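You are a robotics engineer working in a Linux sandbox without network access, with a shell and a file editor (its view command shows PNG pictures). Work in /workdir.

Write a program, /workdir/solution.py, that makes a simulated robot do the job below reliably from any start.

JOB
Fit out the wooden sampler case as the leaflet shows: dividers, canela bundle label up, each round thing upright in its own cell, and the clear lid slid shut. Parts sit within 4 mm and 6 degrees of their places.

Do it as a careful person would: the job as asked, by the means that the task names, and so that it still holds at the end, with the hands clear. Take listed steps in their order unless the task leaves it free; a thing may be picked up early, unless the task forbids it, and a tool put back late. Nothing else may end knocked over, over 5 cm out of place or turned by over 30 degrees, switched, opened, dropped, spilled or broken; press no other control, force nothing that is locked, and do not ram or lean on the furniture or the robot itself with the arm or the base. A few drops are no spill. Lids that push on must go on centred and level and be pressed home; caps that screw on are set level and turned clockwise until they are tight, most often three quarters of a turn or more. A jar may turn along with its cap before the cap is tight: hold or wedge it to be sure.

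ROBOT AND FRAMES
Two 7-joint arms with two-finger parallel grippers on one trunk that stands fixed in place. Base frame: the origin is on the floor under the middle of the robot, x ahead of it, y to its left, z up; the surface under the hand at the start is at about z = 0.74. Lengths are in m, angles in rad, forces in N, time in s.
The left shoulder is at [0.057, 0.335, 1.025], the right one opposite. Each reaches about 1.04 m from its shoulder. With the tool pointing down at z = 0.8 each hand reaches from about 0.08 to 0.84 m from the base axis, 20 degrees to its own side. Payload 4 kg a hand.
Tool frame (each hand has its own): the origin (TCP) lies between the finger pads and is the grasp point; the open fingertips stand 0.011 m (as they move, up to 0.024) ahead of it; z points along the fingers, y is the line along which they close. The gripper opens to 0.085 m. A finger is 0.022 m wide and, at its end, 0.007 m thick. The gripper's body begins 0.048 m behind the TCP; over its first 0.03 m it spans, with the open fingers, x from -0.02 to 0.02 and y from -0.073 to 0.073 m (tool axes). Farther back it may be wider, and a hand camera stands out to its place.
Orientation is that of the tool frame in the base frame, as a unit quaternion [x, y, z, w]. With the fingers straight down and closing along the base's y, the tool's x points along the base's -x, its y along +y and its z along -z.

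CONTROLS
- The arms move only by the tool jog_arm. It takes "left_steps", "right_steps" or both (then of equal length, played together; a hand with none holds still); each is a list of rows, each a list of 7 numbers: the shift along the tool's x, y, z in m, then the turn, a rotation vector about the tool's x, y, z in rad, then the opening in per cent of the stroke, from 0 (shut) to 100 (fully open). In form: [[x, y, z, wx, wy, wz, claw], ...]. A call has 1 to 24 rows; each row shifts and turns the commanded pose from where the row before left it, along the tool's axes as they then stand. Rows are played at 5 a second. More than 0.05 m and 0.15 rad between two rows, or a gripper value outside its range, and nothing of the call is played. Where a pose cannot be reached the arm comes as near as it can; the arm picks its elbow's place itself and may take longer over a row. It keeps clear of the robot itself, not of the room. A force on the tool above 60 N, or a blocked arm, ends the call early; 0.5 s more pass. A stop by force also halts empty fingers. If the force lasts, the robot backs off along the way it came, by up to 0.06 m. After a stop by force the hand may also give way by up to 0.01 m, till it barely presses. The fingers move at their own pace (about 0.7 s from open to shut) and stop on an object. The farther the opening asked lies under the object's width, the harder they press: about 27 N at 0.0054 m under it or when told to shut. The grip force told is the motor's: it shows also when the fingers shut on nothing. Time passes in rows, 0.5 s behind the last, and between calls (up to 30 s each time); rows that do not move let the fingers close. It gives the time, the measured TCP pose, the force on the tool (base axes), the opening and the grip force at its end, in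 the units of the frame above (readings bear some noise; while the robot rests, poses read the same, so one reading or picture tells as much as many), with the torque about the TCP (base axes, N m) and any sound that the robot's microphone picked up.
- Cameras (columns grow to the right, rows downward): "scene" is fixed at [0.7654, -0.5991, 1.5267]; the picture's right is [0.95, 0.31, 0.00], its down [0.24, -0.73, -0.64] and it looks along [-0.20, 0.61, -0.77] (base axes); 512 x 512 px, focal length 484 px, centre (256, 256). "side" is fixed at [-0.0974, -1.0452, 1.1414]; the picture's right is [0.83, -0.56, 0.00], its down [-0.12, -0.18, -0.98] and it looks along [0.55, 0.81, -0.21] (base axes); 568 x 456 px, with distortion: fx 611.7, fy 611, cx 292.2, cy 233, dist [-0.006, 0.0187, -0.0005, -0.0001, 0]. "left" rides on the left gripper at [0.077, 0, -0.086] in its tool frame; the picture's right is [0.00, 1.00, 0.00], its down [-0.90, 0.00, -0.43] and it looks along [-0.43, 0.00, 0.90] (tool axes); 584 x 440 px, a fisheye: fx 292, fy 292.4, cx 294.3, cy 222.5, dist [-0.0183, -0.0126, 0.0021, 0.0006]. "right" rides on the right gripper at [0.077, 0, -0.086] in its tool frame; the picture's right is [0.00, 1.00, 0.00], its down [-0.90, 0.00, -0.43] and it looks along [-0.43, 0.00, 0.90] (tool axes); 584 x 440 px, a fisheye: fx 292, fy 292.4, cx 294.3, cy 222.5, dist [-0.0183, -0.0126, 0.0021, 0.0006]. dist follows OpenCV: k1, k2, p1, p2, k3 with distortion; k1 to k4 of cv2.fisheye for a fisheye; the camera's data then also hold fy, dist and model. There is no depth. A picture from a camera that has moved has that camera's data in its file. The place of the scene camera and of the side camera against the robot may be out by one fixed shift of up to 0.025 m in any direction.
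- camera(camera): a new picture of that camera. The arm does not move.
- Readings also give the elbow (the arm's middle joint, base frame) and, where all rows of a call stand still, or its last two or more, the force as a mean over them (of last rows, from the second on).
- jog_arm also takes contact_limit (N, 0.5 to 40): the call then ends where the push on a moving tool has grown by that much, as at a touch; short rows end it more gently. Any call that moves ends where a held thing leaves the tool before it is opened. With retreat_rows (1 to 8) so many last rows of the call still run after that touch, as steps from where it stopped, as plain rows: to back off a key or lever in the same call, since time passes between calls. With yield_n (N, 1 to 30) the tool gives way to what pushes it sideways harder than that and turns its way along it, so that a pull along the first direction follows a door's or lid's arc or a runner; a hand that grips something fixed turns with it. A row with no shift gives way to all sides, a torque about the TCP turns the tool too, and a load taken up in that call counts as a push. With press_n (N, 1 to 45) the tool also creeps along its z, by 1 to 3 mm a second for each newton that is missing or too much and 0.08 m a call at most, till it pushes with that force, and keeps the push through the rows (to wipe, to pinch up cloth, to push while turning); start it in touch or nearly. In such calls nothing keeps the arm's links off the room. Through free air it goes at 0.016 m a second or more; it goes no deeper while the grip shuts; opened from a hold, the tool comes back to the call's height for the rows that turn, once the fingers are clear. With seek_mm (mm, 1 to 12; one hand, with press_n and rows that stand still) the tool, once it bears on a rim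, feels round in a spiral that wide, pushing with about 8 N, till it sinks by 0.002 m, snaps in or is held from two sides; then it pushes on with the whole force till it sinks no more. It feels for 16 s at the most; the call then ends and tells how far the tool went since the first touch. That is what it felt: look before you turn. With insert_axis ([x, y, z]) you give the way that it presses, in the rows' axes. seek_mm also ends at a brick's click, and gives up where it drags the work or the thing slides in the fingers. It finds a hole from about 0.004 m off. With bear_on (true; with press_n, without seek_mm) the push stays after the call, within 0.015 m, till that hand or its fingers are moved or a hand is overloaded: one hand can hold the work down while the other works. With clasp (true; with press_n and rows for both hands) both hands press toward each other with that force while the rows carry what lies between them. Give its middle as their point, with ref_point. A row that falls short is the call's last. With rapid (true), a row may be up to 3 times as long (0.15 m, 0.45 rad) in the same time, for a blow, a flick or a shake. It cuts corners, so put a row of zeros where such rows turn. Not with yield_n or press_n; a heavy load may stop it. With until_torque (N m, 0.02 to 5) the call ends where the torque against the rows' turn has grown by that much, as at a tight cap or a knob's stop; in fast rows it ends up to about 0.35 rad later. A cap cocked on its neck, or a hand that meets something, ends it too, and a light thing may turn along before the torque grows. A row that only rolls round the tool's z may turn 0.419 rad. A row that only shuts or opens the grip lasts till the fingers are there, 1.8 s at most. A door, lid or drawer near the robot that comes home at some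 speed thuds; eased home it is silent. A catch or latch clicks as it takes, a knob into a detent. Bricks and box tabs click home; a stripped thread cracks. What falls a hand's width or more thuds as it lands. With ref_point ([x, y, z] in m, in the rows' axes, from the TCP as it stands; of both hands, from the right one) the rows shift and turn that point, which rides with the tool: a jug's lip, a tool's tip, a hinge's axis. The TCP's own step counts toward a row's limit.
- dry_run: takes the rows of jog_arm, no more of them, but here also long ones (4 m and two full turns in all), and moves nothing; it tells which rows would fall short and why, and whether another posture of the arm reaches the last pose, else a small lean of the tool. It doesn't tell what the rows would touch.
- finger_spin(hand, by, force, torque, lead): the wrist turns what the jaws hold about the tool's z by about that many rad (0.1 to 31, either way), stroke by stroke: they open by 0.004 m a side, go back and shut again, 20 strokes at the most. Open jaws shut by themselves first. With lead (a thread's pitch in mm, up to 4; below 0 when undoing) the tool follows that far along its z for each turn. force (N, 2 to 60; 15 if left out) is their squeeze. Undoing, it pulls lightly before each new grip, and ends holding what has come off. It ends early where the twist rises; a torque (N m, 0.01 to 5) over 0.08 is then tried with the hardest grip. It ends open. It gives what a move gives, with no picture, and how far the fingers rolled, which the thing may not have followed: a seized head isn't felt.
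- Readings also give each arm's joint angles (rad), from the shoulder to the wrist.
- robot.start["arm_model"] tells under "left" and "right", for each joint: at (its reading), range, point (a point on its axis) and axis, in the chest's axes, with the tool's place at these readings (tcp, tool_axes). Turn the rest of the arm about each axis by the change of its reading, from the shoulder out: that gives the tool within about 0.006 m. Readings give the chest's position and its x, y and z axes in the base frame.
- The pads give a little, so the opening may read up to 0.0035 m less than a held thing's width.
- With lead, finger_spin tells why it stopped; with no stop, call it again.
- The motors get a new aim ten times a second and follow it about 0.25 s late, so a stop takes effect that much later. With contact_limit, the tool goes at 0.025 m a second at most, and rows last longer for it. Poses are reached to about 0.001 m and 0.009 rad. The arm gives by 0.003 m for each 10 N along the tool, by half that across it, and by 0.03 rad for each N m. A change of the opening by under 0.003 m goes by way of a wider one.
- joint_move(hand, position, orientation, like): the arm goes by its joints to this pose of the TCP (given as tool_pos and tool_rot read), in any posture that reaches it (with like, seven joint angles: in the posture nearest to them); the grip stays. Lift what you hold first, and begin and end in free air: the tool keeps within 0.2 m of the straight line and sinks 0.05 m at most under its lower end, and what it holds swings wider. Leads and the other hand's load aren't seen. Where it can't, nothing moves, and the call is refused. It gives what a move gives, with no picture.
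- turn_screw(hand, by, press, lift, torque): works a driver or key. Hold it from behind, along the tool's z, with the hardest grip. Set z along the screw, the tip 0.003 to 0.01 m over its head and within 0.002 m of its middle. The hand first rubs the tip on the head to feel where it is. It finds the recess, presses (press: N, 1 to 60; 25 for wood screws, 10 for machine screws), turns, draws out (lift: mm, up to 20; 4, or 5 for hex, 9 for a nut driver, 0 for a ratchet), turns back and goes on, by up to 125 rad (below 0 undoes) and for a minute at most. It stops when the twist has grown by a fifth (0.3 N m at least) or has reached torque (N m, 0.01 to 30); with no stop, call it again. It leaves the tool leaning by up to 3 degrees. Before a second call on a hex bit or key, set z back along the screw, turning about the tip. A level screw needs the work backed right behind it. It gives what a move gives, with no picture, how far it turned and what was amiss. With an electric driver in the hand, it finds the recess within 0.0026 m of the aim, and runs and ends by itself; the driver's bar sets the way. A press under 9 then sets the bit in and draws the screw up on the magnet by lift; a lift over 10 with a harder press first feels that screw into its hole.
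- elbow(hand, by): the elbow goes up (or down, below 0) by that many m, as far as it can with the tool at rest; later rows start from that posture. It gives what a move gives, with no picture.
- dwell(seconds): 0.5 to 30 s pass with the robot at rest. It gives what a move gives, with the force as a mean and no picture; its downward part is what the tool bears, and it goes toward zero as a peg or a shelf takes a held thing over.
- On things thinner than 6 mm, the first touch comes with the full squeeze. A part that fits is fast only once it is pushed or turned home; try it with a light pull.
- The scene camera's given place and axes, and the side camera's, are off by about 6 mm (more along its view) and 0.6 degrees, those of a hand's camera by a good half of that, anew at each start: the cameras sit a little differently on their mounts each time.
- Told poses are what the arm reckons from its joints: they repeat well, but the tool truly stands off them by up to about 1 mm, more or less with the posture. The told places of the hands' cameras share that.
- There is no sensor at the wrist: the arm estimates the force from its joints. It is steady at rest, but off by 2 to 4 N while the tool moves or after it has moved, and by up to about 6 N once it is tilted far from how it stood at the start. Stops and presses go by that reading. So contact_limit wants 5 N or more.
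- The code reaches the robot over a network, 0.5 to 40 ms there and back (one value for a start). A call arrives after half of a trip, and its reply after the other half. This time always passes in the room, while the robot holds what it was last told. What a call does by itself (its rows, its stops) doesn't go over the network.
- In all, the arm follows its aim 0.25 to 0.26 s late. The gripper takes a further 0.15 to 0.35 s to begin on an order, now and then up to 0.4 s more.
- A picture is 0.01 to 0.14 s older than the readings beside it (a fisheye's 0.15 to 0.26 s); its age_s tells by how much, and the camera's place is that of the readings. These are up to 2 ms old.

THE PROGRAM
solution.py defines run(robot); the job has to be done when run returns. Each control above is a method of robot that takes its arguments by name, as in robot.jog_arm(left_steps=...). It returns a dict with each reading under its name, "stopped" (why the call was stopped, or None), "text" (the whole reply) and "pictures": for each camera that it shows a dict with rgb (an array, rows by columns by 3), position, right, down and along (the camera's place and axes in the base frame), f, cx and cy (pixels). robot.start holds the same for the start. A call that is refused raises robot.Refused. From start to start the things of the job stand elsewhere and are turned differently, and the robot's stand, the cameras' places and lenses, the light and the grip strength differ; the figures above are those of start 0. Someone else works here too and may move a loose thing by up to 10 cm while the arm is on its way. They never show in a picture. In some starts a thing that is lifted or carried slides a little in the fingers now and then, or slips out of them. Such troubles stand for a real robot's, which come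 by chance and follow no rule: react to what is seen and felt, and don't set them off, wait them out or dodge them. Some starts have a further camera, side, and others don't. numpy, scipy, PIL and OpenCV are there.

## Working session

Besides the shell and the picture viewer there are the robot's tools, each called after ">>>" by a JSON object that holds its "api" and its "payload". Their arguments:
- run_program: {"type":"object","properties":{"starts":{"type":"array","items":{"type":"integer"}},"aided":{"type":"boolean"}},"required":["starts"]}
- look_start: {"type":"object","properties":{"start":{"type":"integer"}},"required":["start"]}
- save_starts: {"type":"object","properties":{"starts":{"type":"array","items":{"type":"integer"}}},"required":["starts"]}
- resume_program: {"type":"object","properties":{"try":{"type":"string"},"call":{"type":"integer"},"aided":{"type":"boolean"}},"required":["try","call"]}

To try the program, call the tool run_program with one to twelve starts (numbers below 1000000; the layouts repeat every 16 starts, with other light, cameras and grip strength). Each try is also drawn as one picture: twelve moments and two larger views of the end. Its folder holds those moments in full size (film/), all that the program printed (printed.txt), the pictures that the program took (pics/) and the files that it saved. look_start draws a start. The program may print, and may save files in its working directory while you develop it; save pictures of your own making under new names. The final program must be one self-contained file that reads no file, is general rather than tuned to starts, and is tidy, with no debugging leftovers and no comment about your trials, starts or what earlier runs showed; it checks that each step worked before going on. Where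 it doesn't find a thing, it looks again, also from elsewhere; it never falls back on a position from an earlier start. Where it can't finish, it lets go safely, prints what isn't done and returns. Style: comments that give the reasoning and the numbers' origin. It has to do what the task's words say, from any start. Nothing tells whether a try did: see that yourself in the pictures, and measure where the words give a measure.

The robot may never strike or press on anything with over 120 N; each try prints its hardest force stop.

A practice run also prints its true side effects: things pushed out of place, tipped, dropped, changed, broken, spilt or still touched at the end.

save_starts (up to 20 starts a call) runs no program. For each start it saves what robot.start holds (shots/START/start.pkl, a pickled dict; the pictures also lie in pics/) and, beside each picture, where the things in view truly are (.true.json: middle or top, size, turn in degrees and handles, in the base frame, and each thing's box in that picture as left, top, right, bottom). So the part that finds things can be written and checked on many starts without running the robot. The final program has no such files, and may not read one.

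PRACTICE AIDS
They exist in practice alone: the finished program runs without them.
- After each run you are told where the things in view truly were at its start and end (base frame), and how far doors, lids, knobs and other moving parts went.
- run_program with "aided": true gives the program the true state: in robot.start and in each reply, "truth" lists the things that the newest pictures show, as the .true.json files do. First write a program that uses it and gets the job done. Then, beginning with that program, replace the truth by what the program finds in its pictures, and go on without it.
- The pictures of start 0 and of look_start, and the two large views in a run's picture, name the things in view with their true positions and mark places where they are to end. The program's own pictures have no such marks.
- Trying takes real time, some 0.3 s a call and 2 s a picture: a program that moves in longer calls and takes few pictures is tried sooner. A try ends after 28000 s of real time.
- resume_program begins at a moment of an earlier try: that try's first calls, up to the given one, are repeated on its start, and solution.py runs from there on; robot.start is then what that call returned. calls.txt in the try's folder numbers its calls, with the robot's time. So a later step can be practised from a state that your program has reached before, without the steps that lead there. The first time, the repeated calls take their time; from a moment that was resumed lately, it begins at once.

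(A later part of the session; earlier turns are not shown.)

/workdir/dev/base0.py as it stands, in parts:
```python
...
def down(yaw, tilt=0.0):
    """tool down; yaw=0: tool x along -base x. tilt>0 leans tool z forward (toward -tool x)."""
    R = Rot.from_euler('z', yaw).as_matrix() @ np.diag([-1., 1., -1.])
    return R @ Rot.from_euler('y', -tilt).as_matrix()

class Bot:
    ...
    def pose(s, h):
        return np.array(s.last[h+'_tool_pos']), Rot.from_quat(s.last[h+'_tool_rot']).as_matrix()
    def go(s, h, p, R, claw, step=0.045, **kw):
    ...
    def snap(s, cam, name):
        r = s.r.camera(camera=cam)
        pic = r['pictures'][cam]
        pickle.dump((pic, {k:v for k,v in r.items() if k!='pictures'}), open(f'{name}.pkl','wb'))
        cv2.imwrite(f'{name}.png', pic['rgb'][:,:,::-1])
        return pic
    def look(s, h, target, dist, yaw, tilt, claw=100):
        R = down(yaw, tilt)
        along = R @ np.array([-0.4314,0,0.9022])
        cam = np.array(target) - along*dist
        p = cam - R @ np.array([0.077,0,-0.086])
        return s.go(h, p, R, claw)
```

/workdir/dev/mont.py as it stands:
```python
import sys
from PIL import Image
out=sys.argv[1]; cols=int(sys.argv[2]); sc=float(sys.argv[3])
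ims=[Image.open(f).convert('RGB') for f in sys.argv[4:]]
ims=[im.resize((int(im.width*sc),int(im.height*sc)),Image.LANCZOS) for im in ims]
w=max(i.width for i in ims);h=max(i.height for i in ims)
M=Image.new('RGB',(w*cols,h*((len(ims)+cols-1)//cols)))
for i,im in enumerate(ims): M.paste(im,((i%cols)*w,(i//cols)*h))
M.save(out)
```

View /tmp/a.png

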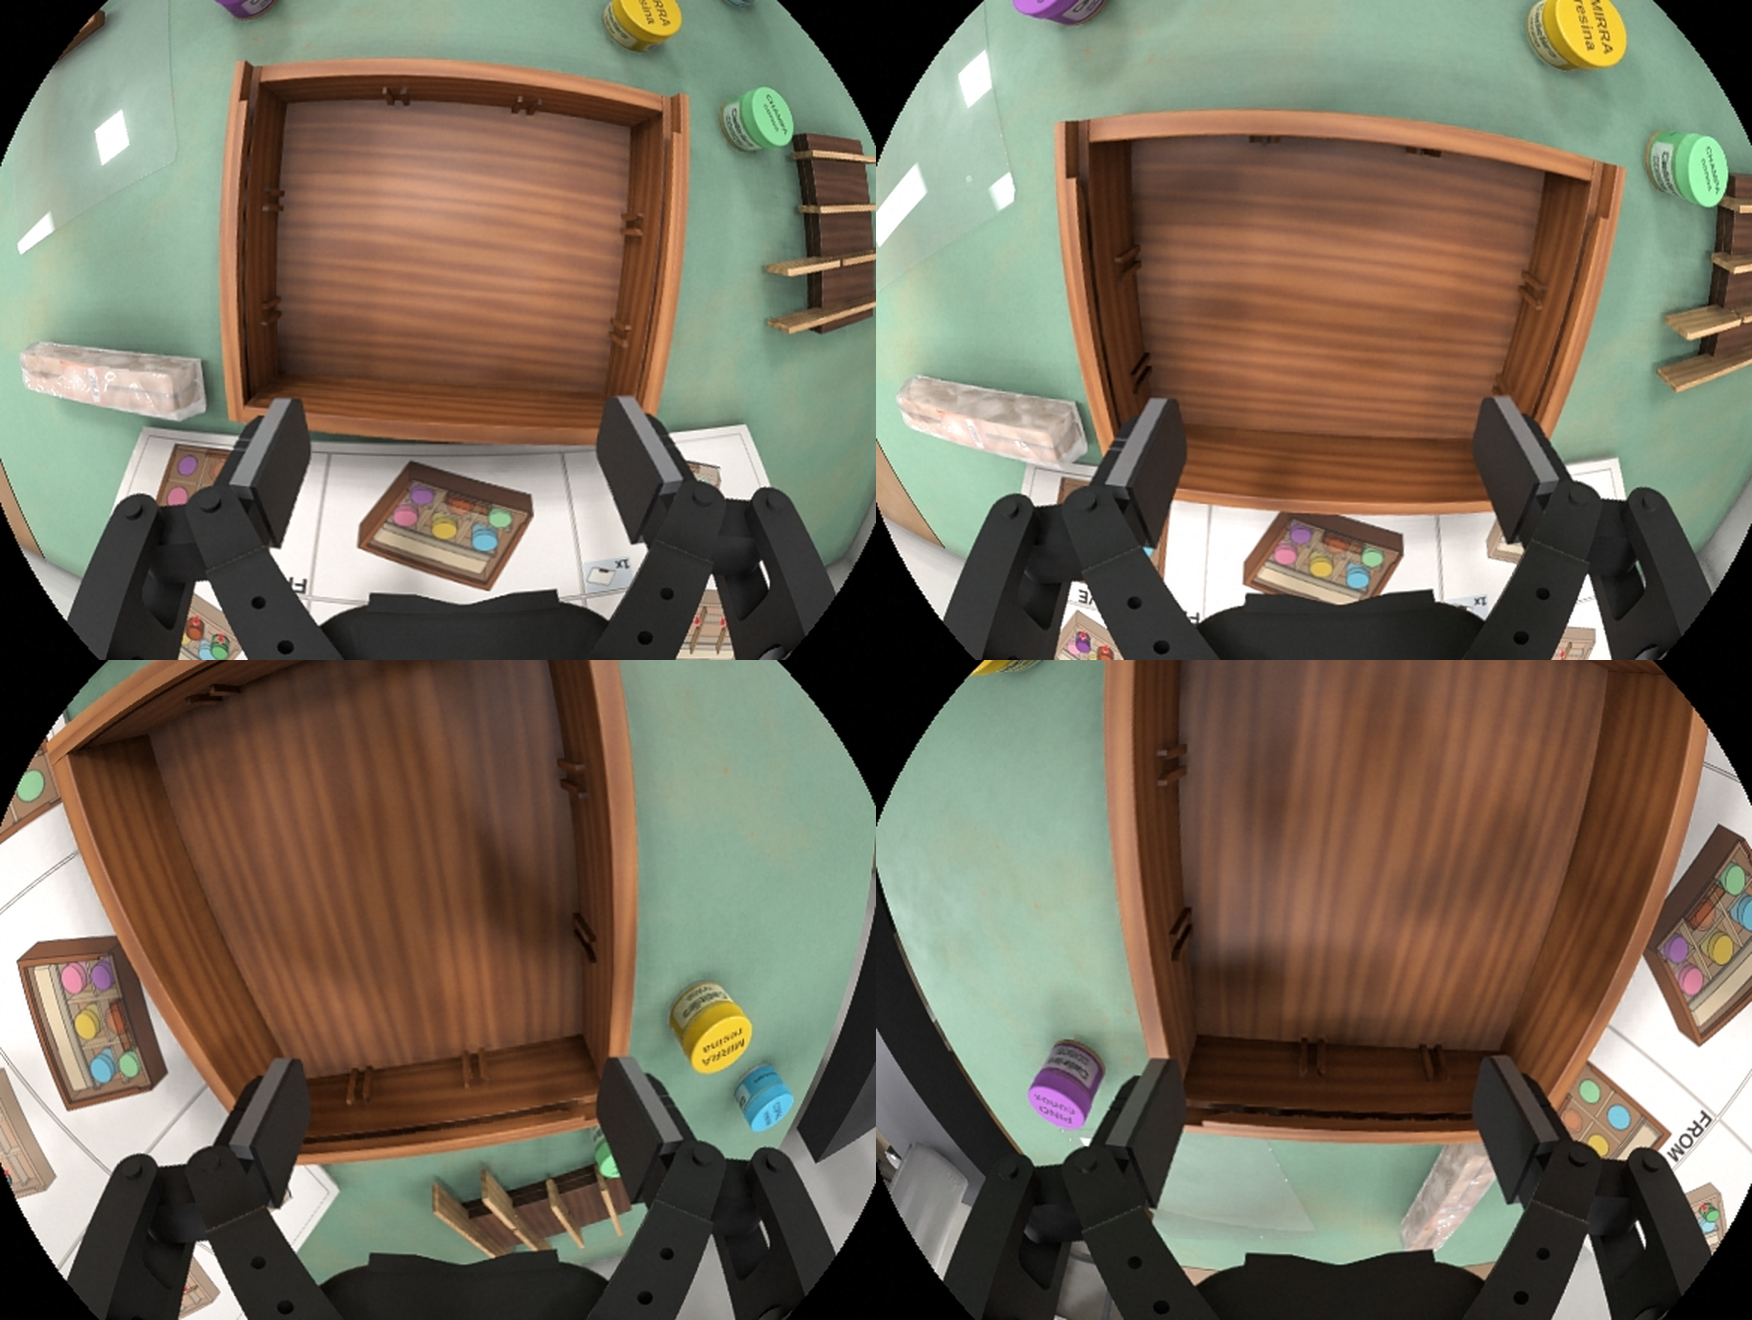

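View /tmp/b.png

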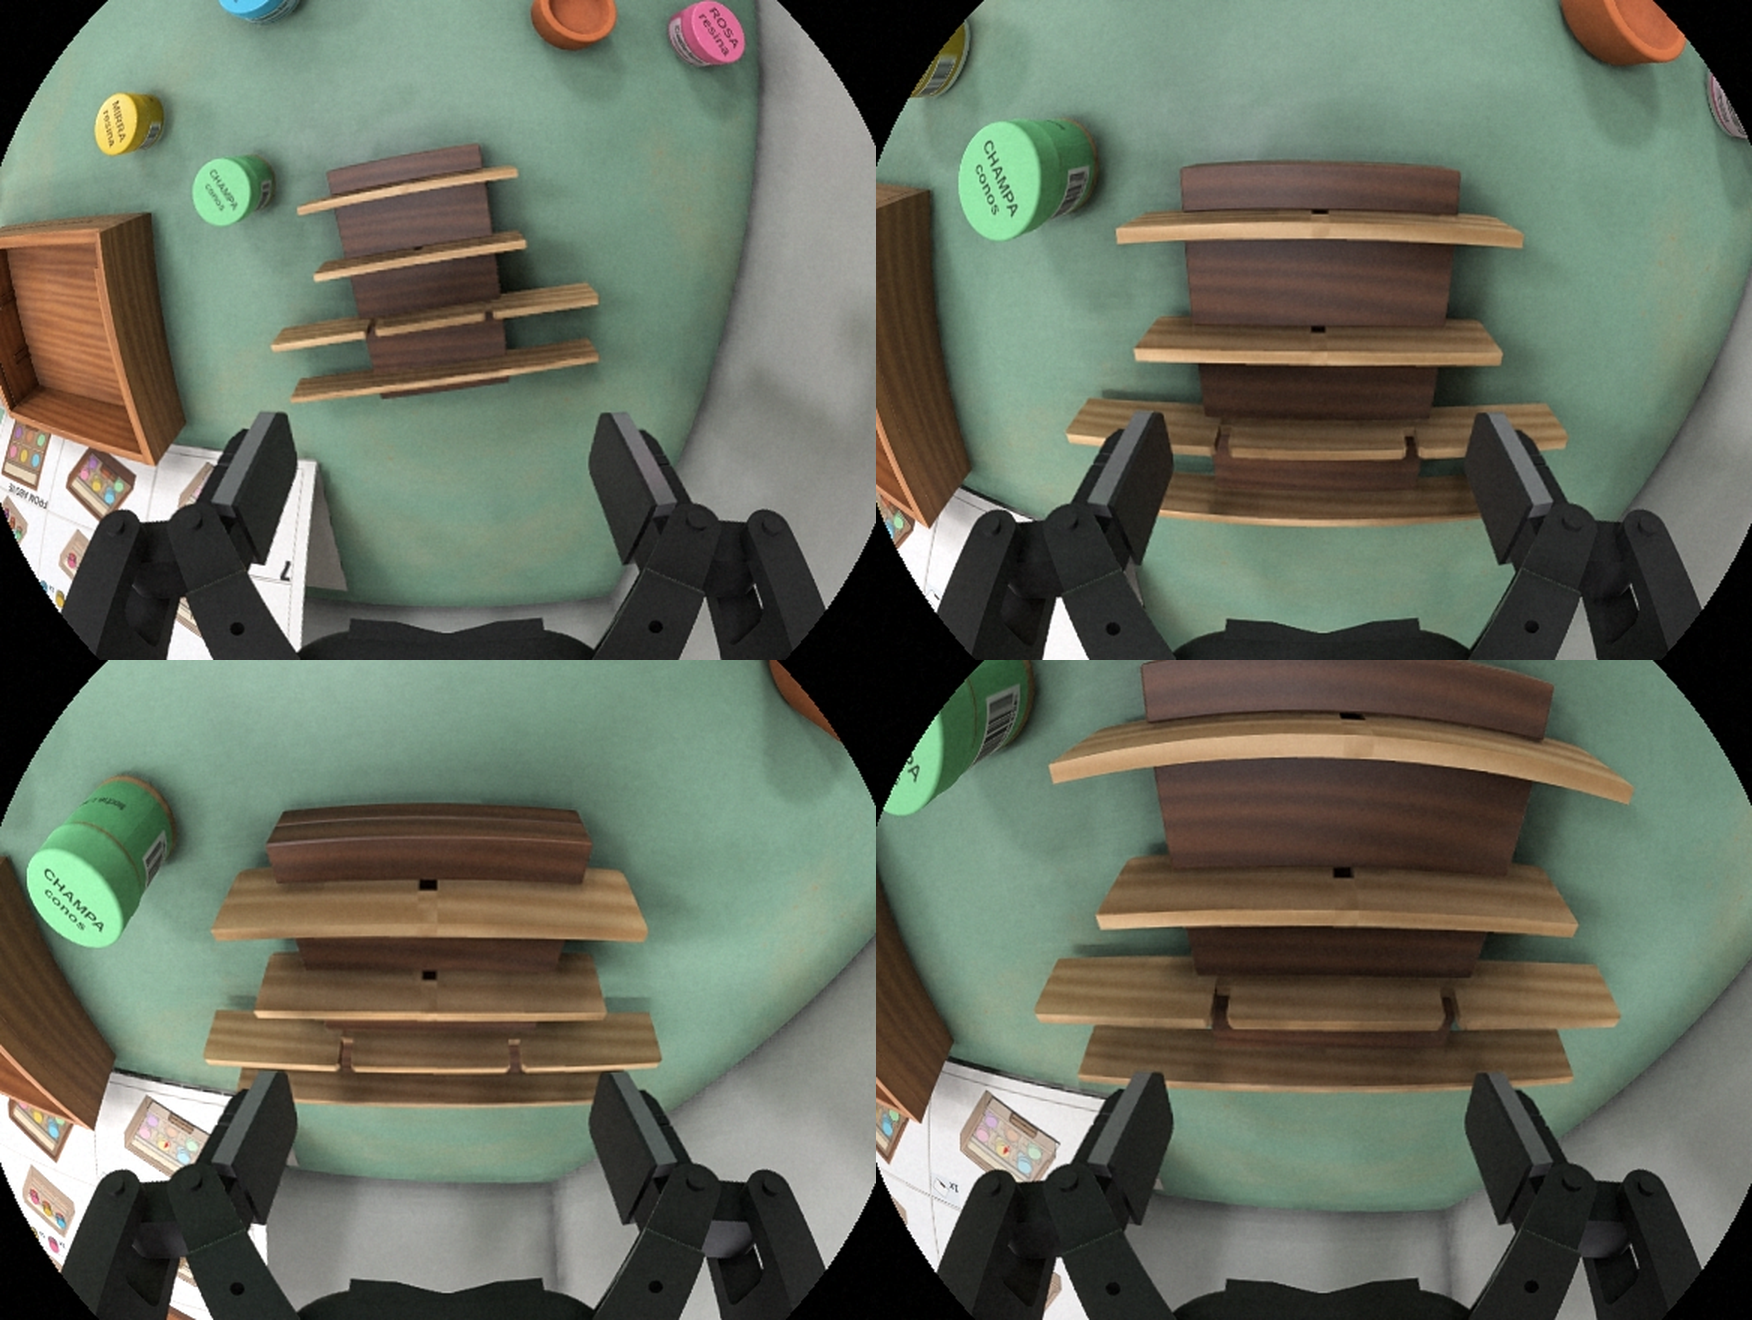

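View /tmp/c.png

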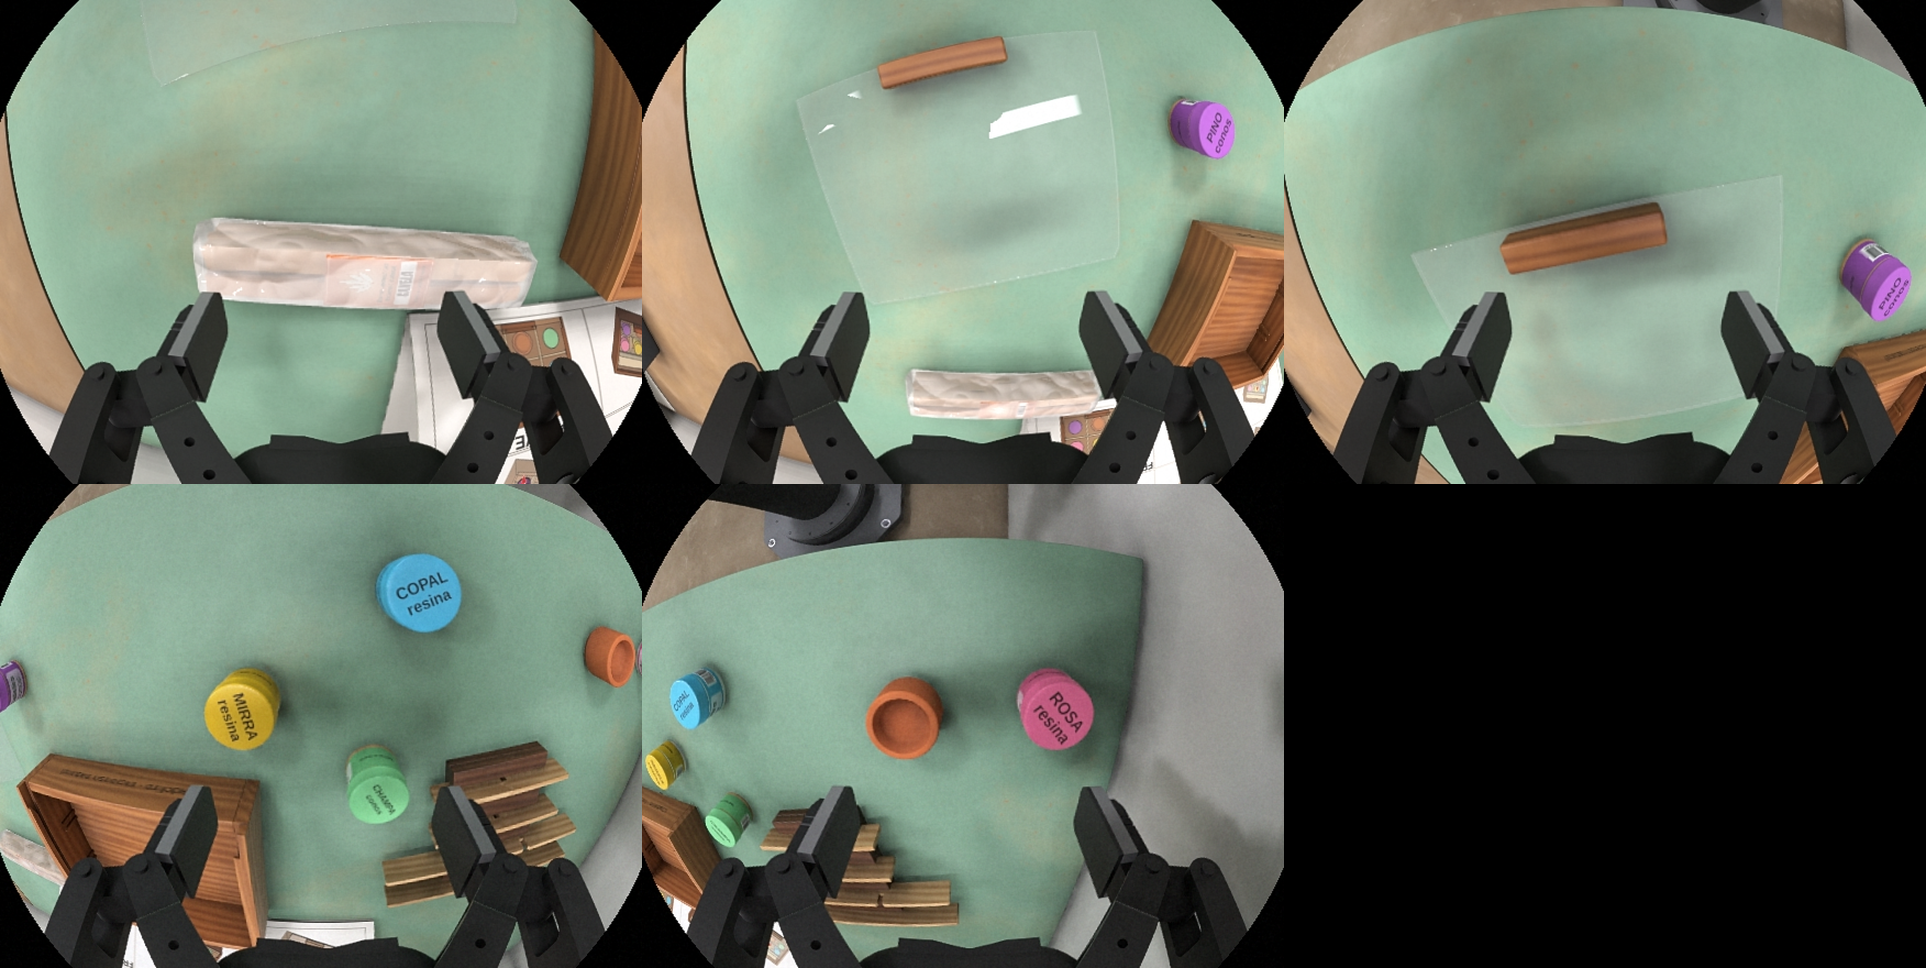

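View /tmp/d.png

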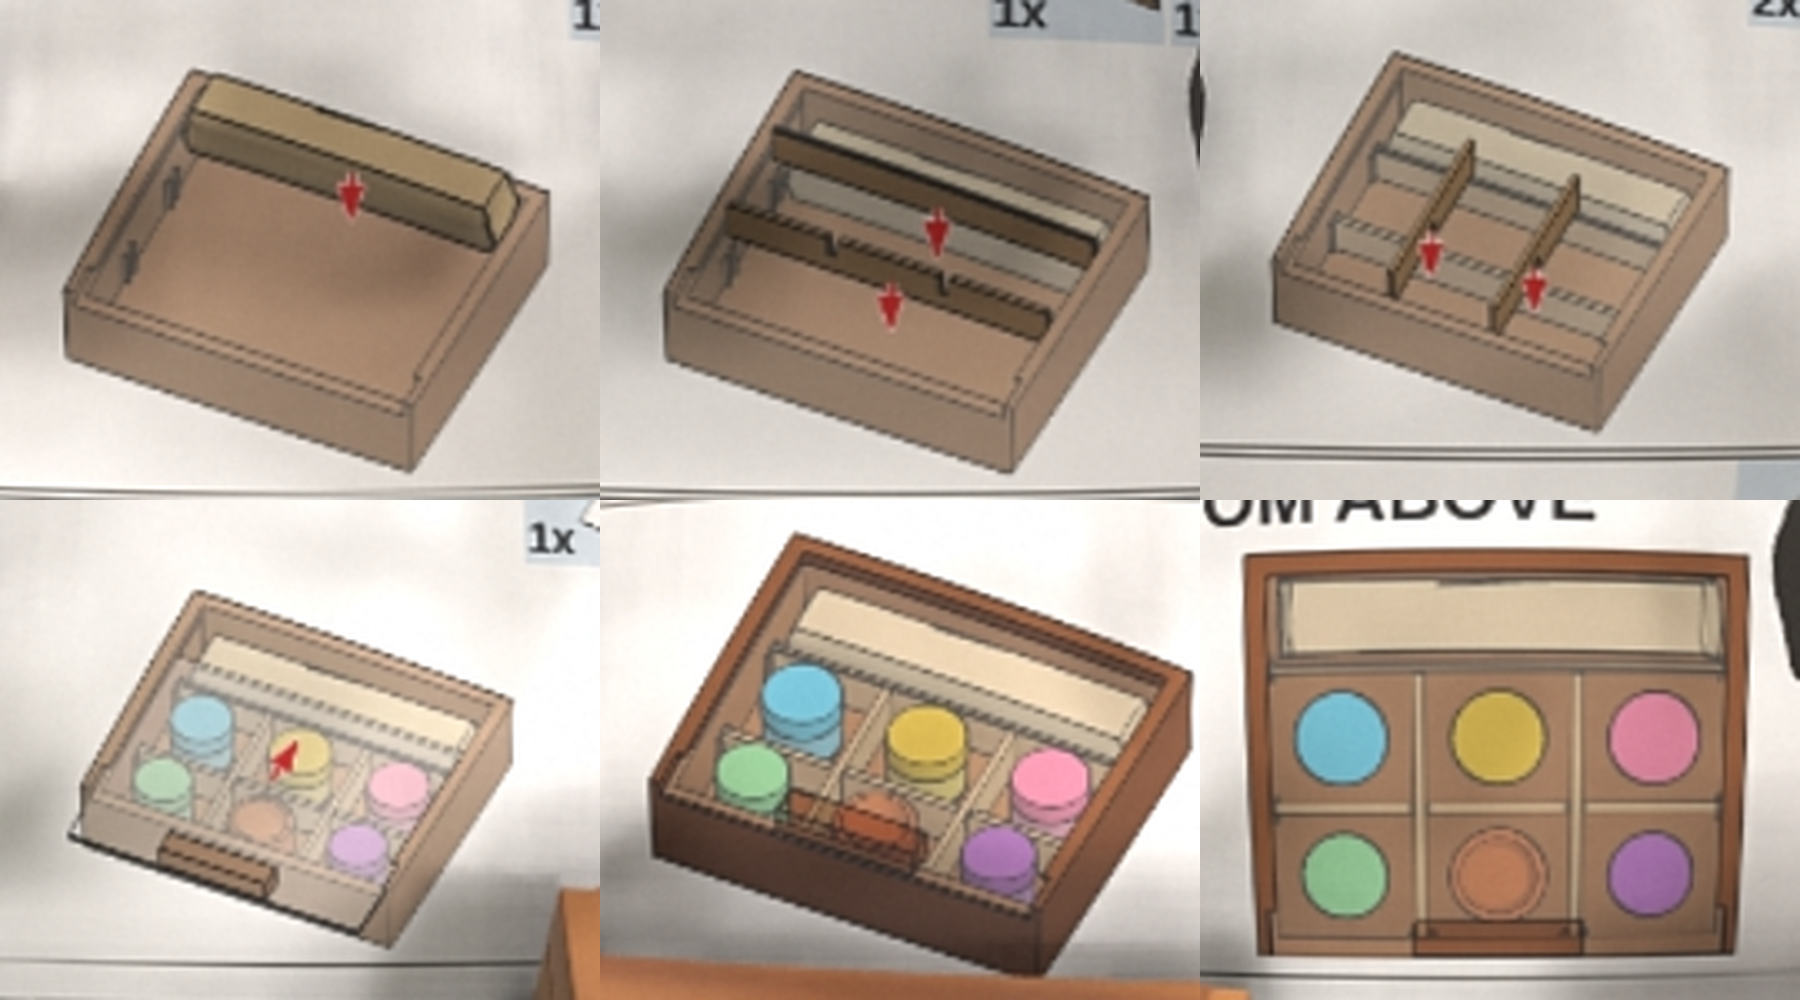

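```bash
cd /workdir; cat dev/base0.py > solution.py; cat >> solution.py <<'EOF'

def run(robot):
    b = Bot(robot)
    T = {t['name']: t for t in robot.start['truth']}
    c = np.array(T['wooden sampler case']['centre']); c[2]=0.74
    yaw = np.radians(T['wooden sampler case']['yaw'])
    Rc = Rot.from_euler('z',yaw).as_matrix()
    W = lambda p: c + Rc@np.array(p)
    b.go('left', [0.40,0.48,1.05], down(0), 100)
    n=0
    def shot(target, dist, yw, tilt):
        nonlocal n
        b.look('right', W(target), dist, yw, tilt)
        p,R=b.pose('right')
        b.last=robot.jog_arm(right_steps=[[0,0,0,0,0,0,100]]*2)
        b.snap('right',f'c{n:02d}'); n+=1
    for yw in [0,-0.8,-1.5,-2.2,-1.5,0,0.8,1.3]:
        shot([0,0,0.03],0.24,yw,-0.3)
    shot([0,0,0.03],0.3,0,-0.4)
    shot([0,0,0.03],0.2,0,-0.4)
    # fingers beyond the target: camera low
    b.go('right',[0.45,-0.1,0.95],down(0),100)
    b.go('right',W([0.05,-0.084,0.09]),down(0,0.3),100); b.snap('right',f'c{n:02d}'); n+=1
    b.go('right',W([0.09,-0.06,0.085]),down(0,0.0),100); b.snap('right',f'c{n:02d}'); n+=1
    b.go('right',W([0.09,-0.0,0.085]),down(0,0.0),100); b.snap('right',f'c{n:02d}'); n+=1
    b.go('right',W([0.0,0.0,0.045]),down(-0.07,0.0),0); b.snap('right',f'c{n:02d}'); n+=1
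    b.go('right',W([0.0,0.0,0.045]),down(-0.07,-0.3),0); b.snap('right',f'c{n:02d}'); n+=1
    b.go('right',W([0.0,0.0,0.045]),down(-0.07-np.pi/2,0.0),0); b.snap('right',f'c{n:02d}'); n+=1
    b.go('right',W([0.04,-0.02,0.045]),down(-0.07-np.pi/2,0.3),0); b.snap('right',f'c{n:02d}'); n+=1
    b.go('right',W([0.04,-0.02,0.06]),down(-0.07-np.pi/2,0.6),100); b.snap('right',f'c{n:02d}'); n+=1
    b.go('right',W([0.0,0.0,0.12]),down(0,0.0),100)
    b.go('right',W([0.0,-0.08,0.085]),down(0,0.9),100); b.snap('right',f'c{n:02d}'); n+=1
    b.go('right',W([0.09,-0.08,0.085]),down(0,0.9),100); b.snap('right',f'c{n:02d}'); n+=1
    # gripper seen from the other hand
    b.go('right',[0.5,-0.05,1.0],down(np.pi/2*0,0),100)
    b.go('right',[0.5,0.0,1.0],down(-np.pi/2,0),100)
    b.go('left',[0.5,0.17,1.06],down(-np.pi/2,1.0),100)
    for k,cl in enumerate([100,50,20,0]):
        b.last=robot.jog_arm(right_steps=[[0,0,0,0,0,0,cl]]*6)
        print(cl,b.last['right_opening'])
        b.snap('left',f'g{k}'); b.snap('right',f'h{k}')
EOF
```

```text
(no output)
```

>>> {"api": "run_program", "payload": {"starts": [3], "aided": true}}

```text
start 3: the program ran to its end; ended at 69 s after 68 calls; force stops 0; side effects: none; picture: runs/003_start3/film.png
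truly, at the start (base frame, m): wooden sampler case middle [0.559, 0.012, 0.768], turned -94.0 degrees; plain long divider middle [0.581, 0.311, 0.76], turned -79.0 degrees; slotted long divider middle [0.546, 0.304, 0.76], turned -79.0 degrees; short divider middle [0.51, 0.297, 0.76], turned -79.0 degrees; short divider middle [0.475, 0.291, 0.76], turned -79.0 degrees; copal resin tin middle [0.357, 0.209, 0.756], turned 117.0 degrees; mirra resin tin middle [0.421, 0.119, 0.756], turned 14.0 degrees; rosa resin tin middle [0.366, 0.456, 0.756], turned 43.0 degrees; champa cone tub middle [0.472, 0.196, 0.758], turned 32.0 degrees; clay cone burner middle [0.374, 0.373, 0.755], turned 104.0 degrees; pino cone tub middle [0.396, -0.106, 0.758], turned 157.0 degrees; canela bar bundle middle [0.631, -0.226, 0.757], turned 177.0 degrees; clear sliding lid middle [0.443, -0.259, 0.749], turned -78.0 degrees; leaflet middle [0.768, 0.01, 0.873], turned -90.0 degrees; divider holder middle [0.528, 0.301, 0.748], turned -79.0 degrees
truly, at the end (base frame, m): wooden sampler case middle [0.521, -0.009, 0.768], turned -96.0 degrees; plain long divider middle [0.581, 0.311, 0.76], turned -79.0 degrees; slotted long divider middle [0.546, 0.304, 0.76], turned -79.0 degrees; short divider middle [0.51, 0.297, 0.76], turned -79.0 degrees; short divider middle [0.475, 0.291, 0.76], turned -79.0 degrees; copal resin tin middle [0.357, 0.209, 0.756], turned 117.0 degrees; mirra resin tin middle [0.421, 0.119, 0.756], turned 14.0 degrees; rosa resin tin middle [0.366, 0.456, 0.756], turned 43.0 degrees; champa cone tub middle [0.472, 0.196, 0.758], turned 32.0 degrees; clay cone burner middle [0.374, 0.373, 0.755], turned 104.0 degrees; pino cone tub middle [0.396, -0.106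, 0.758], turned 157.0 degrees; canela bar bundle middle [0.631, -0.226, 0.757], turned 177.0 degrees; clear sliding lid middle [0.443, -0.259, 0.749], turned -78.0 degrees; leaflet middle [0.768, 0.01, 0.873], turned -90.0 degrees; divider holder middle [0.528, 0.301, 0.748], turned -79.0 degrees
03, 0.614, -0.04, 1.532, -0.147, 0.719, 0.506] []
right go err [ 0.5  1.  -0.6] [-0.0035  0.0015 -0.0012] t 13.4 [0.29, 0.75, -0.279, 1.3, -0.101, 0.993, 1.206] []
right go err [-0.5 -0.6  0.1] [-0.0037 -0.0073 -0.0026] t 17.2 [0.426, 1.168, -0.487, 0.44, 0.264, 1.829, 2.491] []
right go err [-1.4 -1.4 -0.1] [ 0.0168  0.0107 -0.0658] t 21.1 [0.503, 1.325, -1.421, 0.307, 1.332, 2.051, 3.056] []
right go err [ 2.4 -5.1 -1. ] [ 0.1423  0.0135 -0.491 ] t 22.7 [0.483, 1.33, -1.489, 0.372, 1.389, 2.051, 3.065] []
right go err [-14.9   4.7 -45.1] [-0.1985  0.0887  0.5604] t 25.3 [0.552, 1.279, -0.771, 0.152, 0.716, 2.058, 3.068] []
right go err [-15.2   2.5  37.6] [-0.1365  0.0707  0.3895] t 27.9 [0.55, 1.293, -0.23, 0.124, 0.152, 2.047, 2.957] []
right go err [-0.3  0.7  0.2] [ 0.002 -0.004  0.   ] t 32.0 [0.325, 0.454, -0.3, 1.62, 0.143, 1.093, 2.478] []
right go err [ 0.3 -0.3  0. ] [-0.0017  0.003   0.0023] t 34.1 [0.702, 0.611, -0.066, 1.854, 0.515, 0.513, 1.962] []
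right go err [-0.5  0.2  0. ] [ 0.002  0.006 -0.004] t 35.2 [0.349, 0.724, -0.3, 1.609, 0.267, 0.845, 2.384] []
right go err [ 0.4 -0.8 -0.9] [ 0.    -0.008 -0.004] t 36.2 [0.298, 0.827, -0.309, 1.391, 0.271, 0.972, 2.47] []
right go err [-0.3  0.5  0. ] [-0.0019  0.0021  0.008 ] t 37.5 [0.478, 0.974, -0.257, 1.197, 0.255, 1.002, 2.314] []
right go err [ 0.4 -0.6  0.6] [ 0.0043  0.0025 -0.0042] t 38.7 [0.405, 1.183, -0.344, 0.775, 0.136, 1.45, 2.456] []
right go err [-0.1 -0.4  0.1] [-0.0013  0.0043  0.0035] t 41.6 [0.648, 0.955, 0.098, 1.201, -0.094, 0.995, 0.967] []
right go err [ 0.1  0.3 -0.1] [ 0.    -0.003 -0.003] t 42.9 [0.784, 1.016, 0.22, 1.124, 0.04, 1.211, 0.833] []
right go err [-0.5  0.1 -1.1] [-0.0053  0.0021  0.0035] t 44.2 [0.866, 1.213, 0.297, 0.759, 0.14, 1.621, 0.784] []
right go err [-0.5  0.4  0.4] [0.    0.006 0.004] t 47.3 [0.469, 0.878, -0.284, 1.136, 0.243, 1.155, 2.393] []
right go err [-0.2  0.6  0.7] [-0.0035 -0.0022 -0.0072] t 51.4 [0.583, 0.988, -0.775, 2.032, 1.909, 1.367, 0.545] []
right go err [-0.  -0.5 -0.1] [ 0.0026 -0.0022  0.0054] t 52.6 [0.449, 0.942, -0.756, 2.302, 2.04, 1.381, 0.386] []
right go err [-0.1  0.8  0.6] [0.01  0.004 0.004] t 55.0 [-0.01, 0.885, -1.342, 1.255, 0.853, 1.59, 1.97] []
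right go err [ 0.7 -0.6 -1.4] [-0.0014  0.0099 -0.0113] t 57.9 [0.225, 0.785, -0.942, 1.122, 0.614, 1.511, 0.515] []
left go err [0.8 4.3 3.4] [-0.0008  0.0114 -0.0044] t 61.0 [0.213, 0.527, 0.679, 1.702, -1.168, 1.714, -0.81] []
100 0.0853
50 0.0432
20 0.0173
0 0.0
```

```bash
cd /workdir/runs/003_start3; cut -c1-200 printed.txt | head -14; python3 /workdir/dev/mont.py /tmp/a.png 4 0.85 c0[0-9].png c1[01].png;  python3 /workdir/dev/mont.py /tmp/b.png 3 1.1 c1[2-9].png; python3 /workdir/dev/mont.py /tmp/c.png 4 0.85 g?.png h?.png
```

```text
STOP stopped in row 3 (left hand): the arm was blocked (hand on something outside); the commanded pose is now the measured one
left go err [ 18.2 -38.6  -0.5] [ 0.002  0.03  -0.016] t 1.6 [0.682, 0.281, 1.285, 1.712, -0.293, 1.333, -2.471] []
right go err [-0.4  0.4  0.3] [-0.004   0.0029 -0.0006] t 3.1 [0.428, 1.155, -0.469, 0.463, 0.251, 1.808, 2.491] []
right go err [ 0.8 -0.4 -0.3] [ 0.0015 -0.0014 -0.0021] t 5.7 [0.267, 0.942, -0.426, 0.942, 0.049, 1.374, 1.789] []
right go err [ 0.1 -0.3 -0.1] [-0.0018  0.0003 -0.0024] t 8.3 [0.281, 0.75, -0.293, 1.302, -0.091, 0.993, 1.199] []
right go err [-0.5 -0.3 -0. ] [ 0.0002 -0.006   0.0011] t 10.9 [0.503, 0.614, -0.04, 1.532, -0.147, 0.719, 0.506] []
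right go err [ 0.5  1.  -0.6] [-0.0035  0.0015 -0.0012] t 13.4 [0.29, 0.75, -0.279, 1.3, -0.101, 0.993, 1.206] []
right go err [-0.5 -0.6  0.1] [-0.0037 -0.0073 -0.0026] t 17.2 [0.426, 1.168, -0.487, 0.44, 0.264, 1.829, 2.491] []
right go err [-1.4 -1.4 -0.1] [ 0.0168  0.0107 -0.0658] t 21.1 [0.503, 1.325, -1.421, 0.307, 1.332, 2.051, 3.056] []
right go err [ 2.4 -5.1 -1. ] [ 0.1423  0.0135 -0.491 ] t 22.7 [0.483, 1.33, -1.489, 0.372, 1.389, 2.051, 3.065] []
right go err [-14.9   4.7 -45.1] [-0.1985  0.0887  0.5604] t 25.3 [0.552, 1.279, -0.771, 0.152, 0.716, 2.058, 3.068] []
right go err [-15.2   2.5  37.6] [-0.1365  0.0707  0.3895] t 27.9 [0.55, 1.293, -0.23, 0.124, 0.152, 2.047, 2.957] []
right go err [-0.3  0.7  0.2] [ 0.002 -0.004  0.   ] t 32.0 [0.325, 0.454, -0.3, 1.62, 0.143, 1.093, 2.478] []
right go err [ 0.3 -0.3  0. ] [-0.0017  0.003   0.0023] t 34.1 [0.702, 0.611, -0.066, 1.854, 0.515, 0.513, 1.962] []
```

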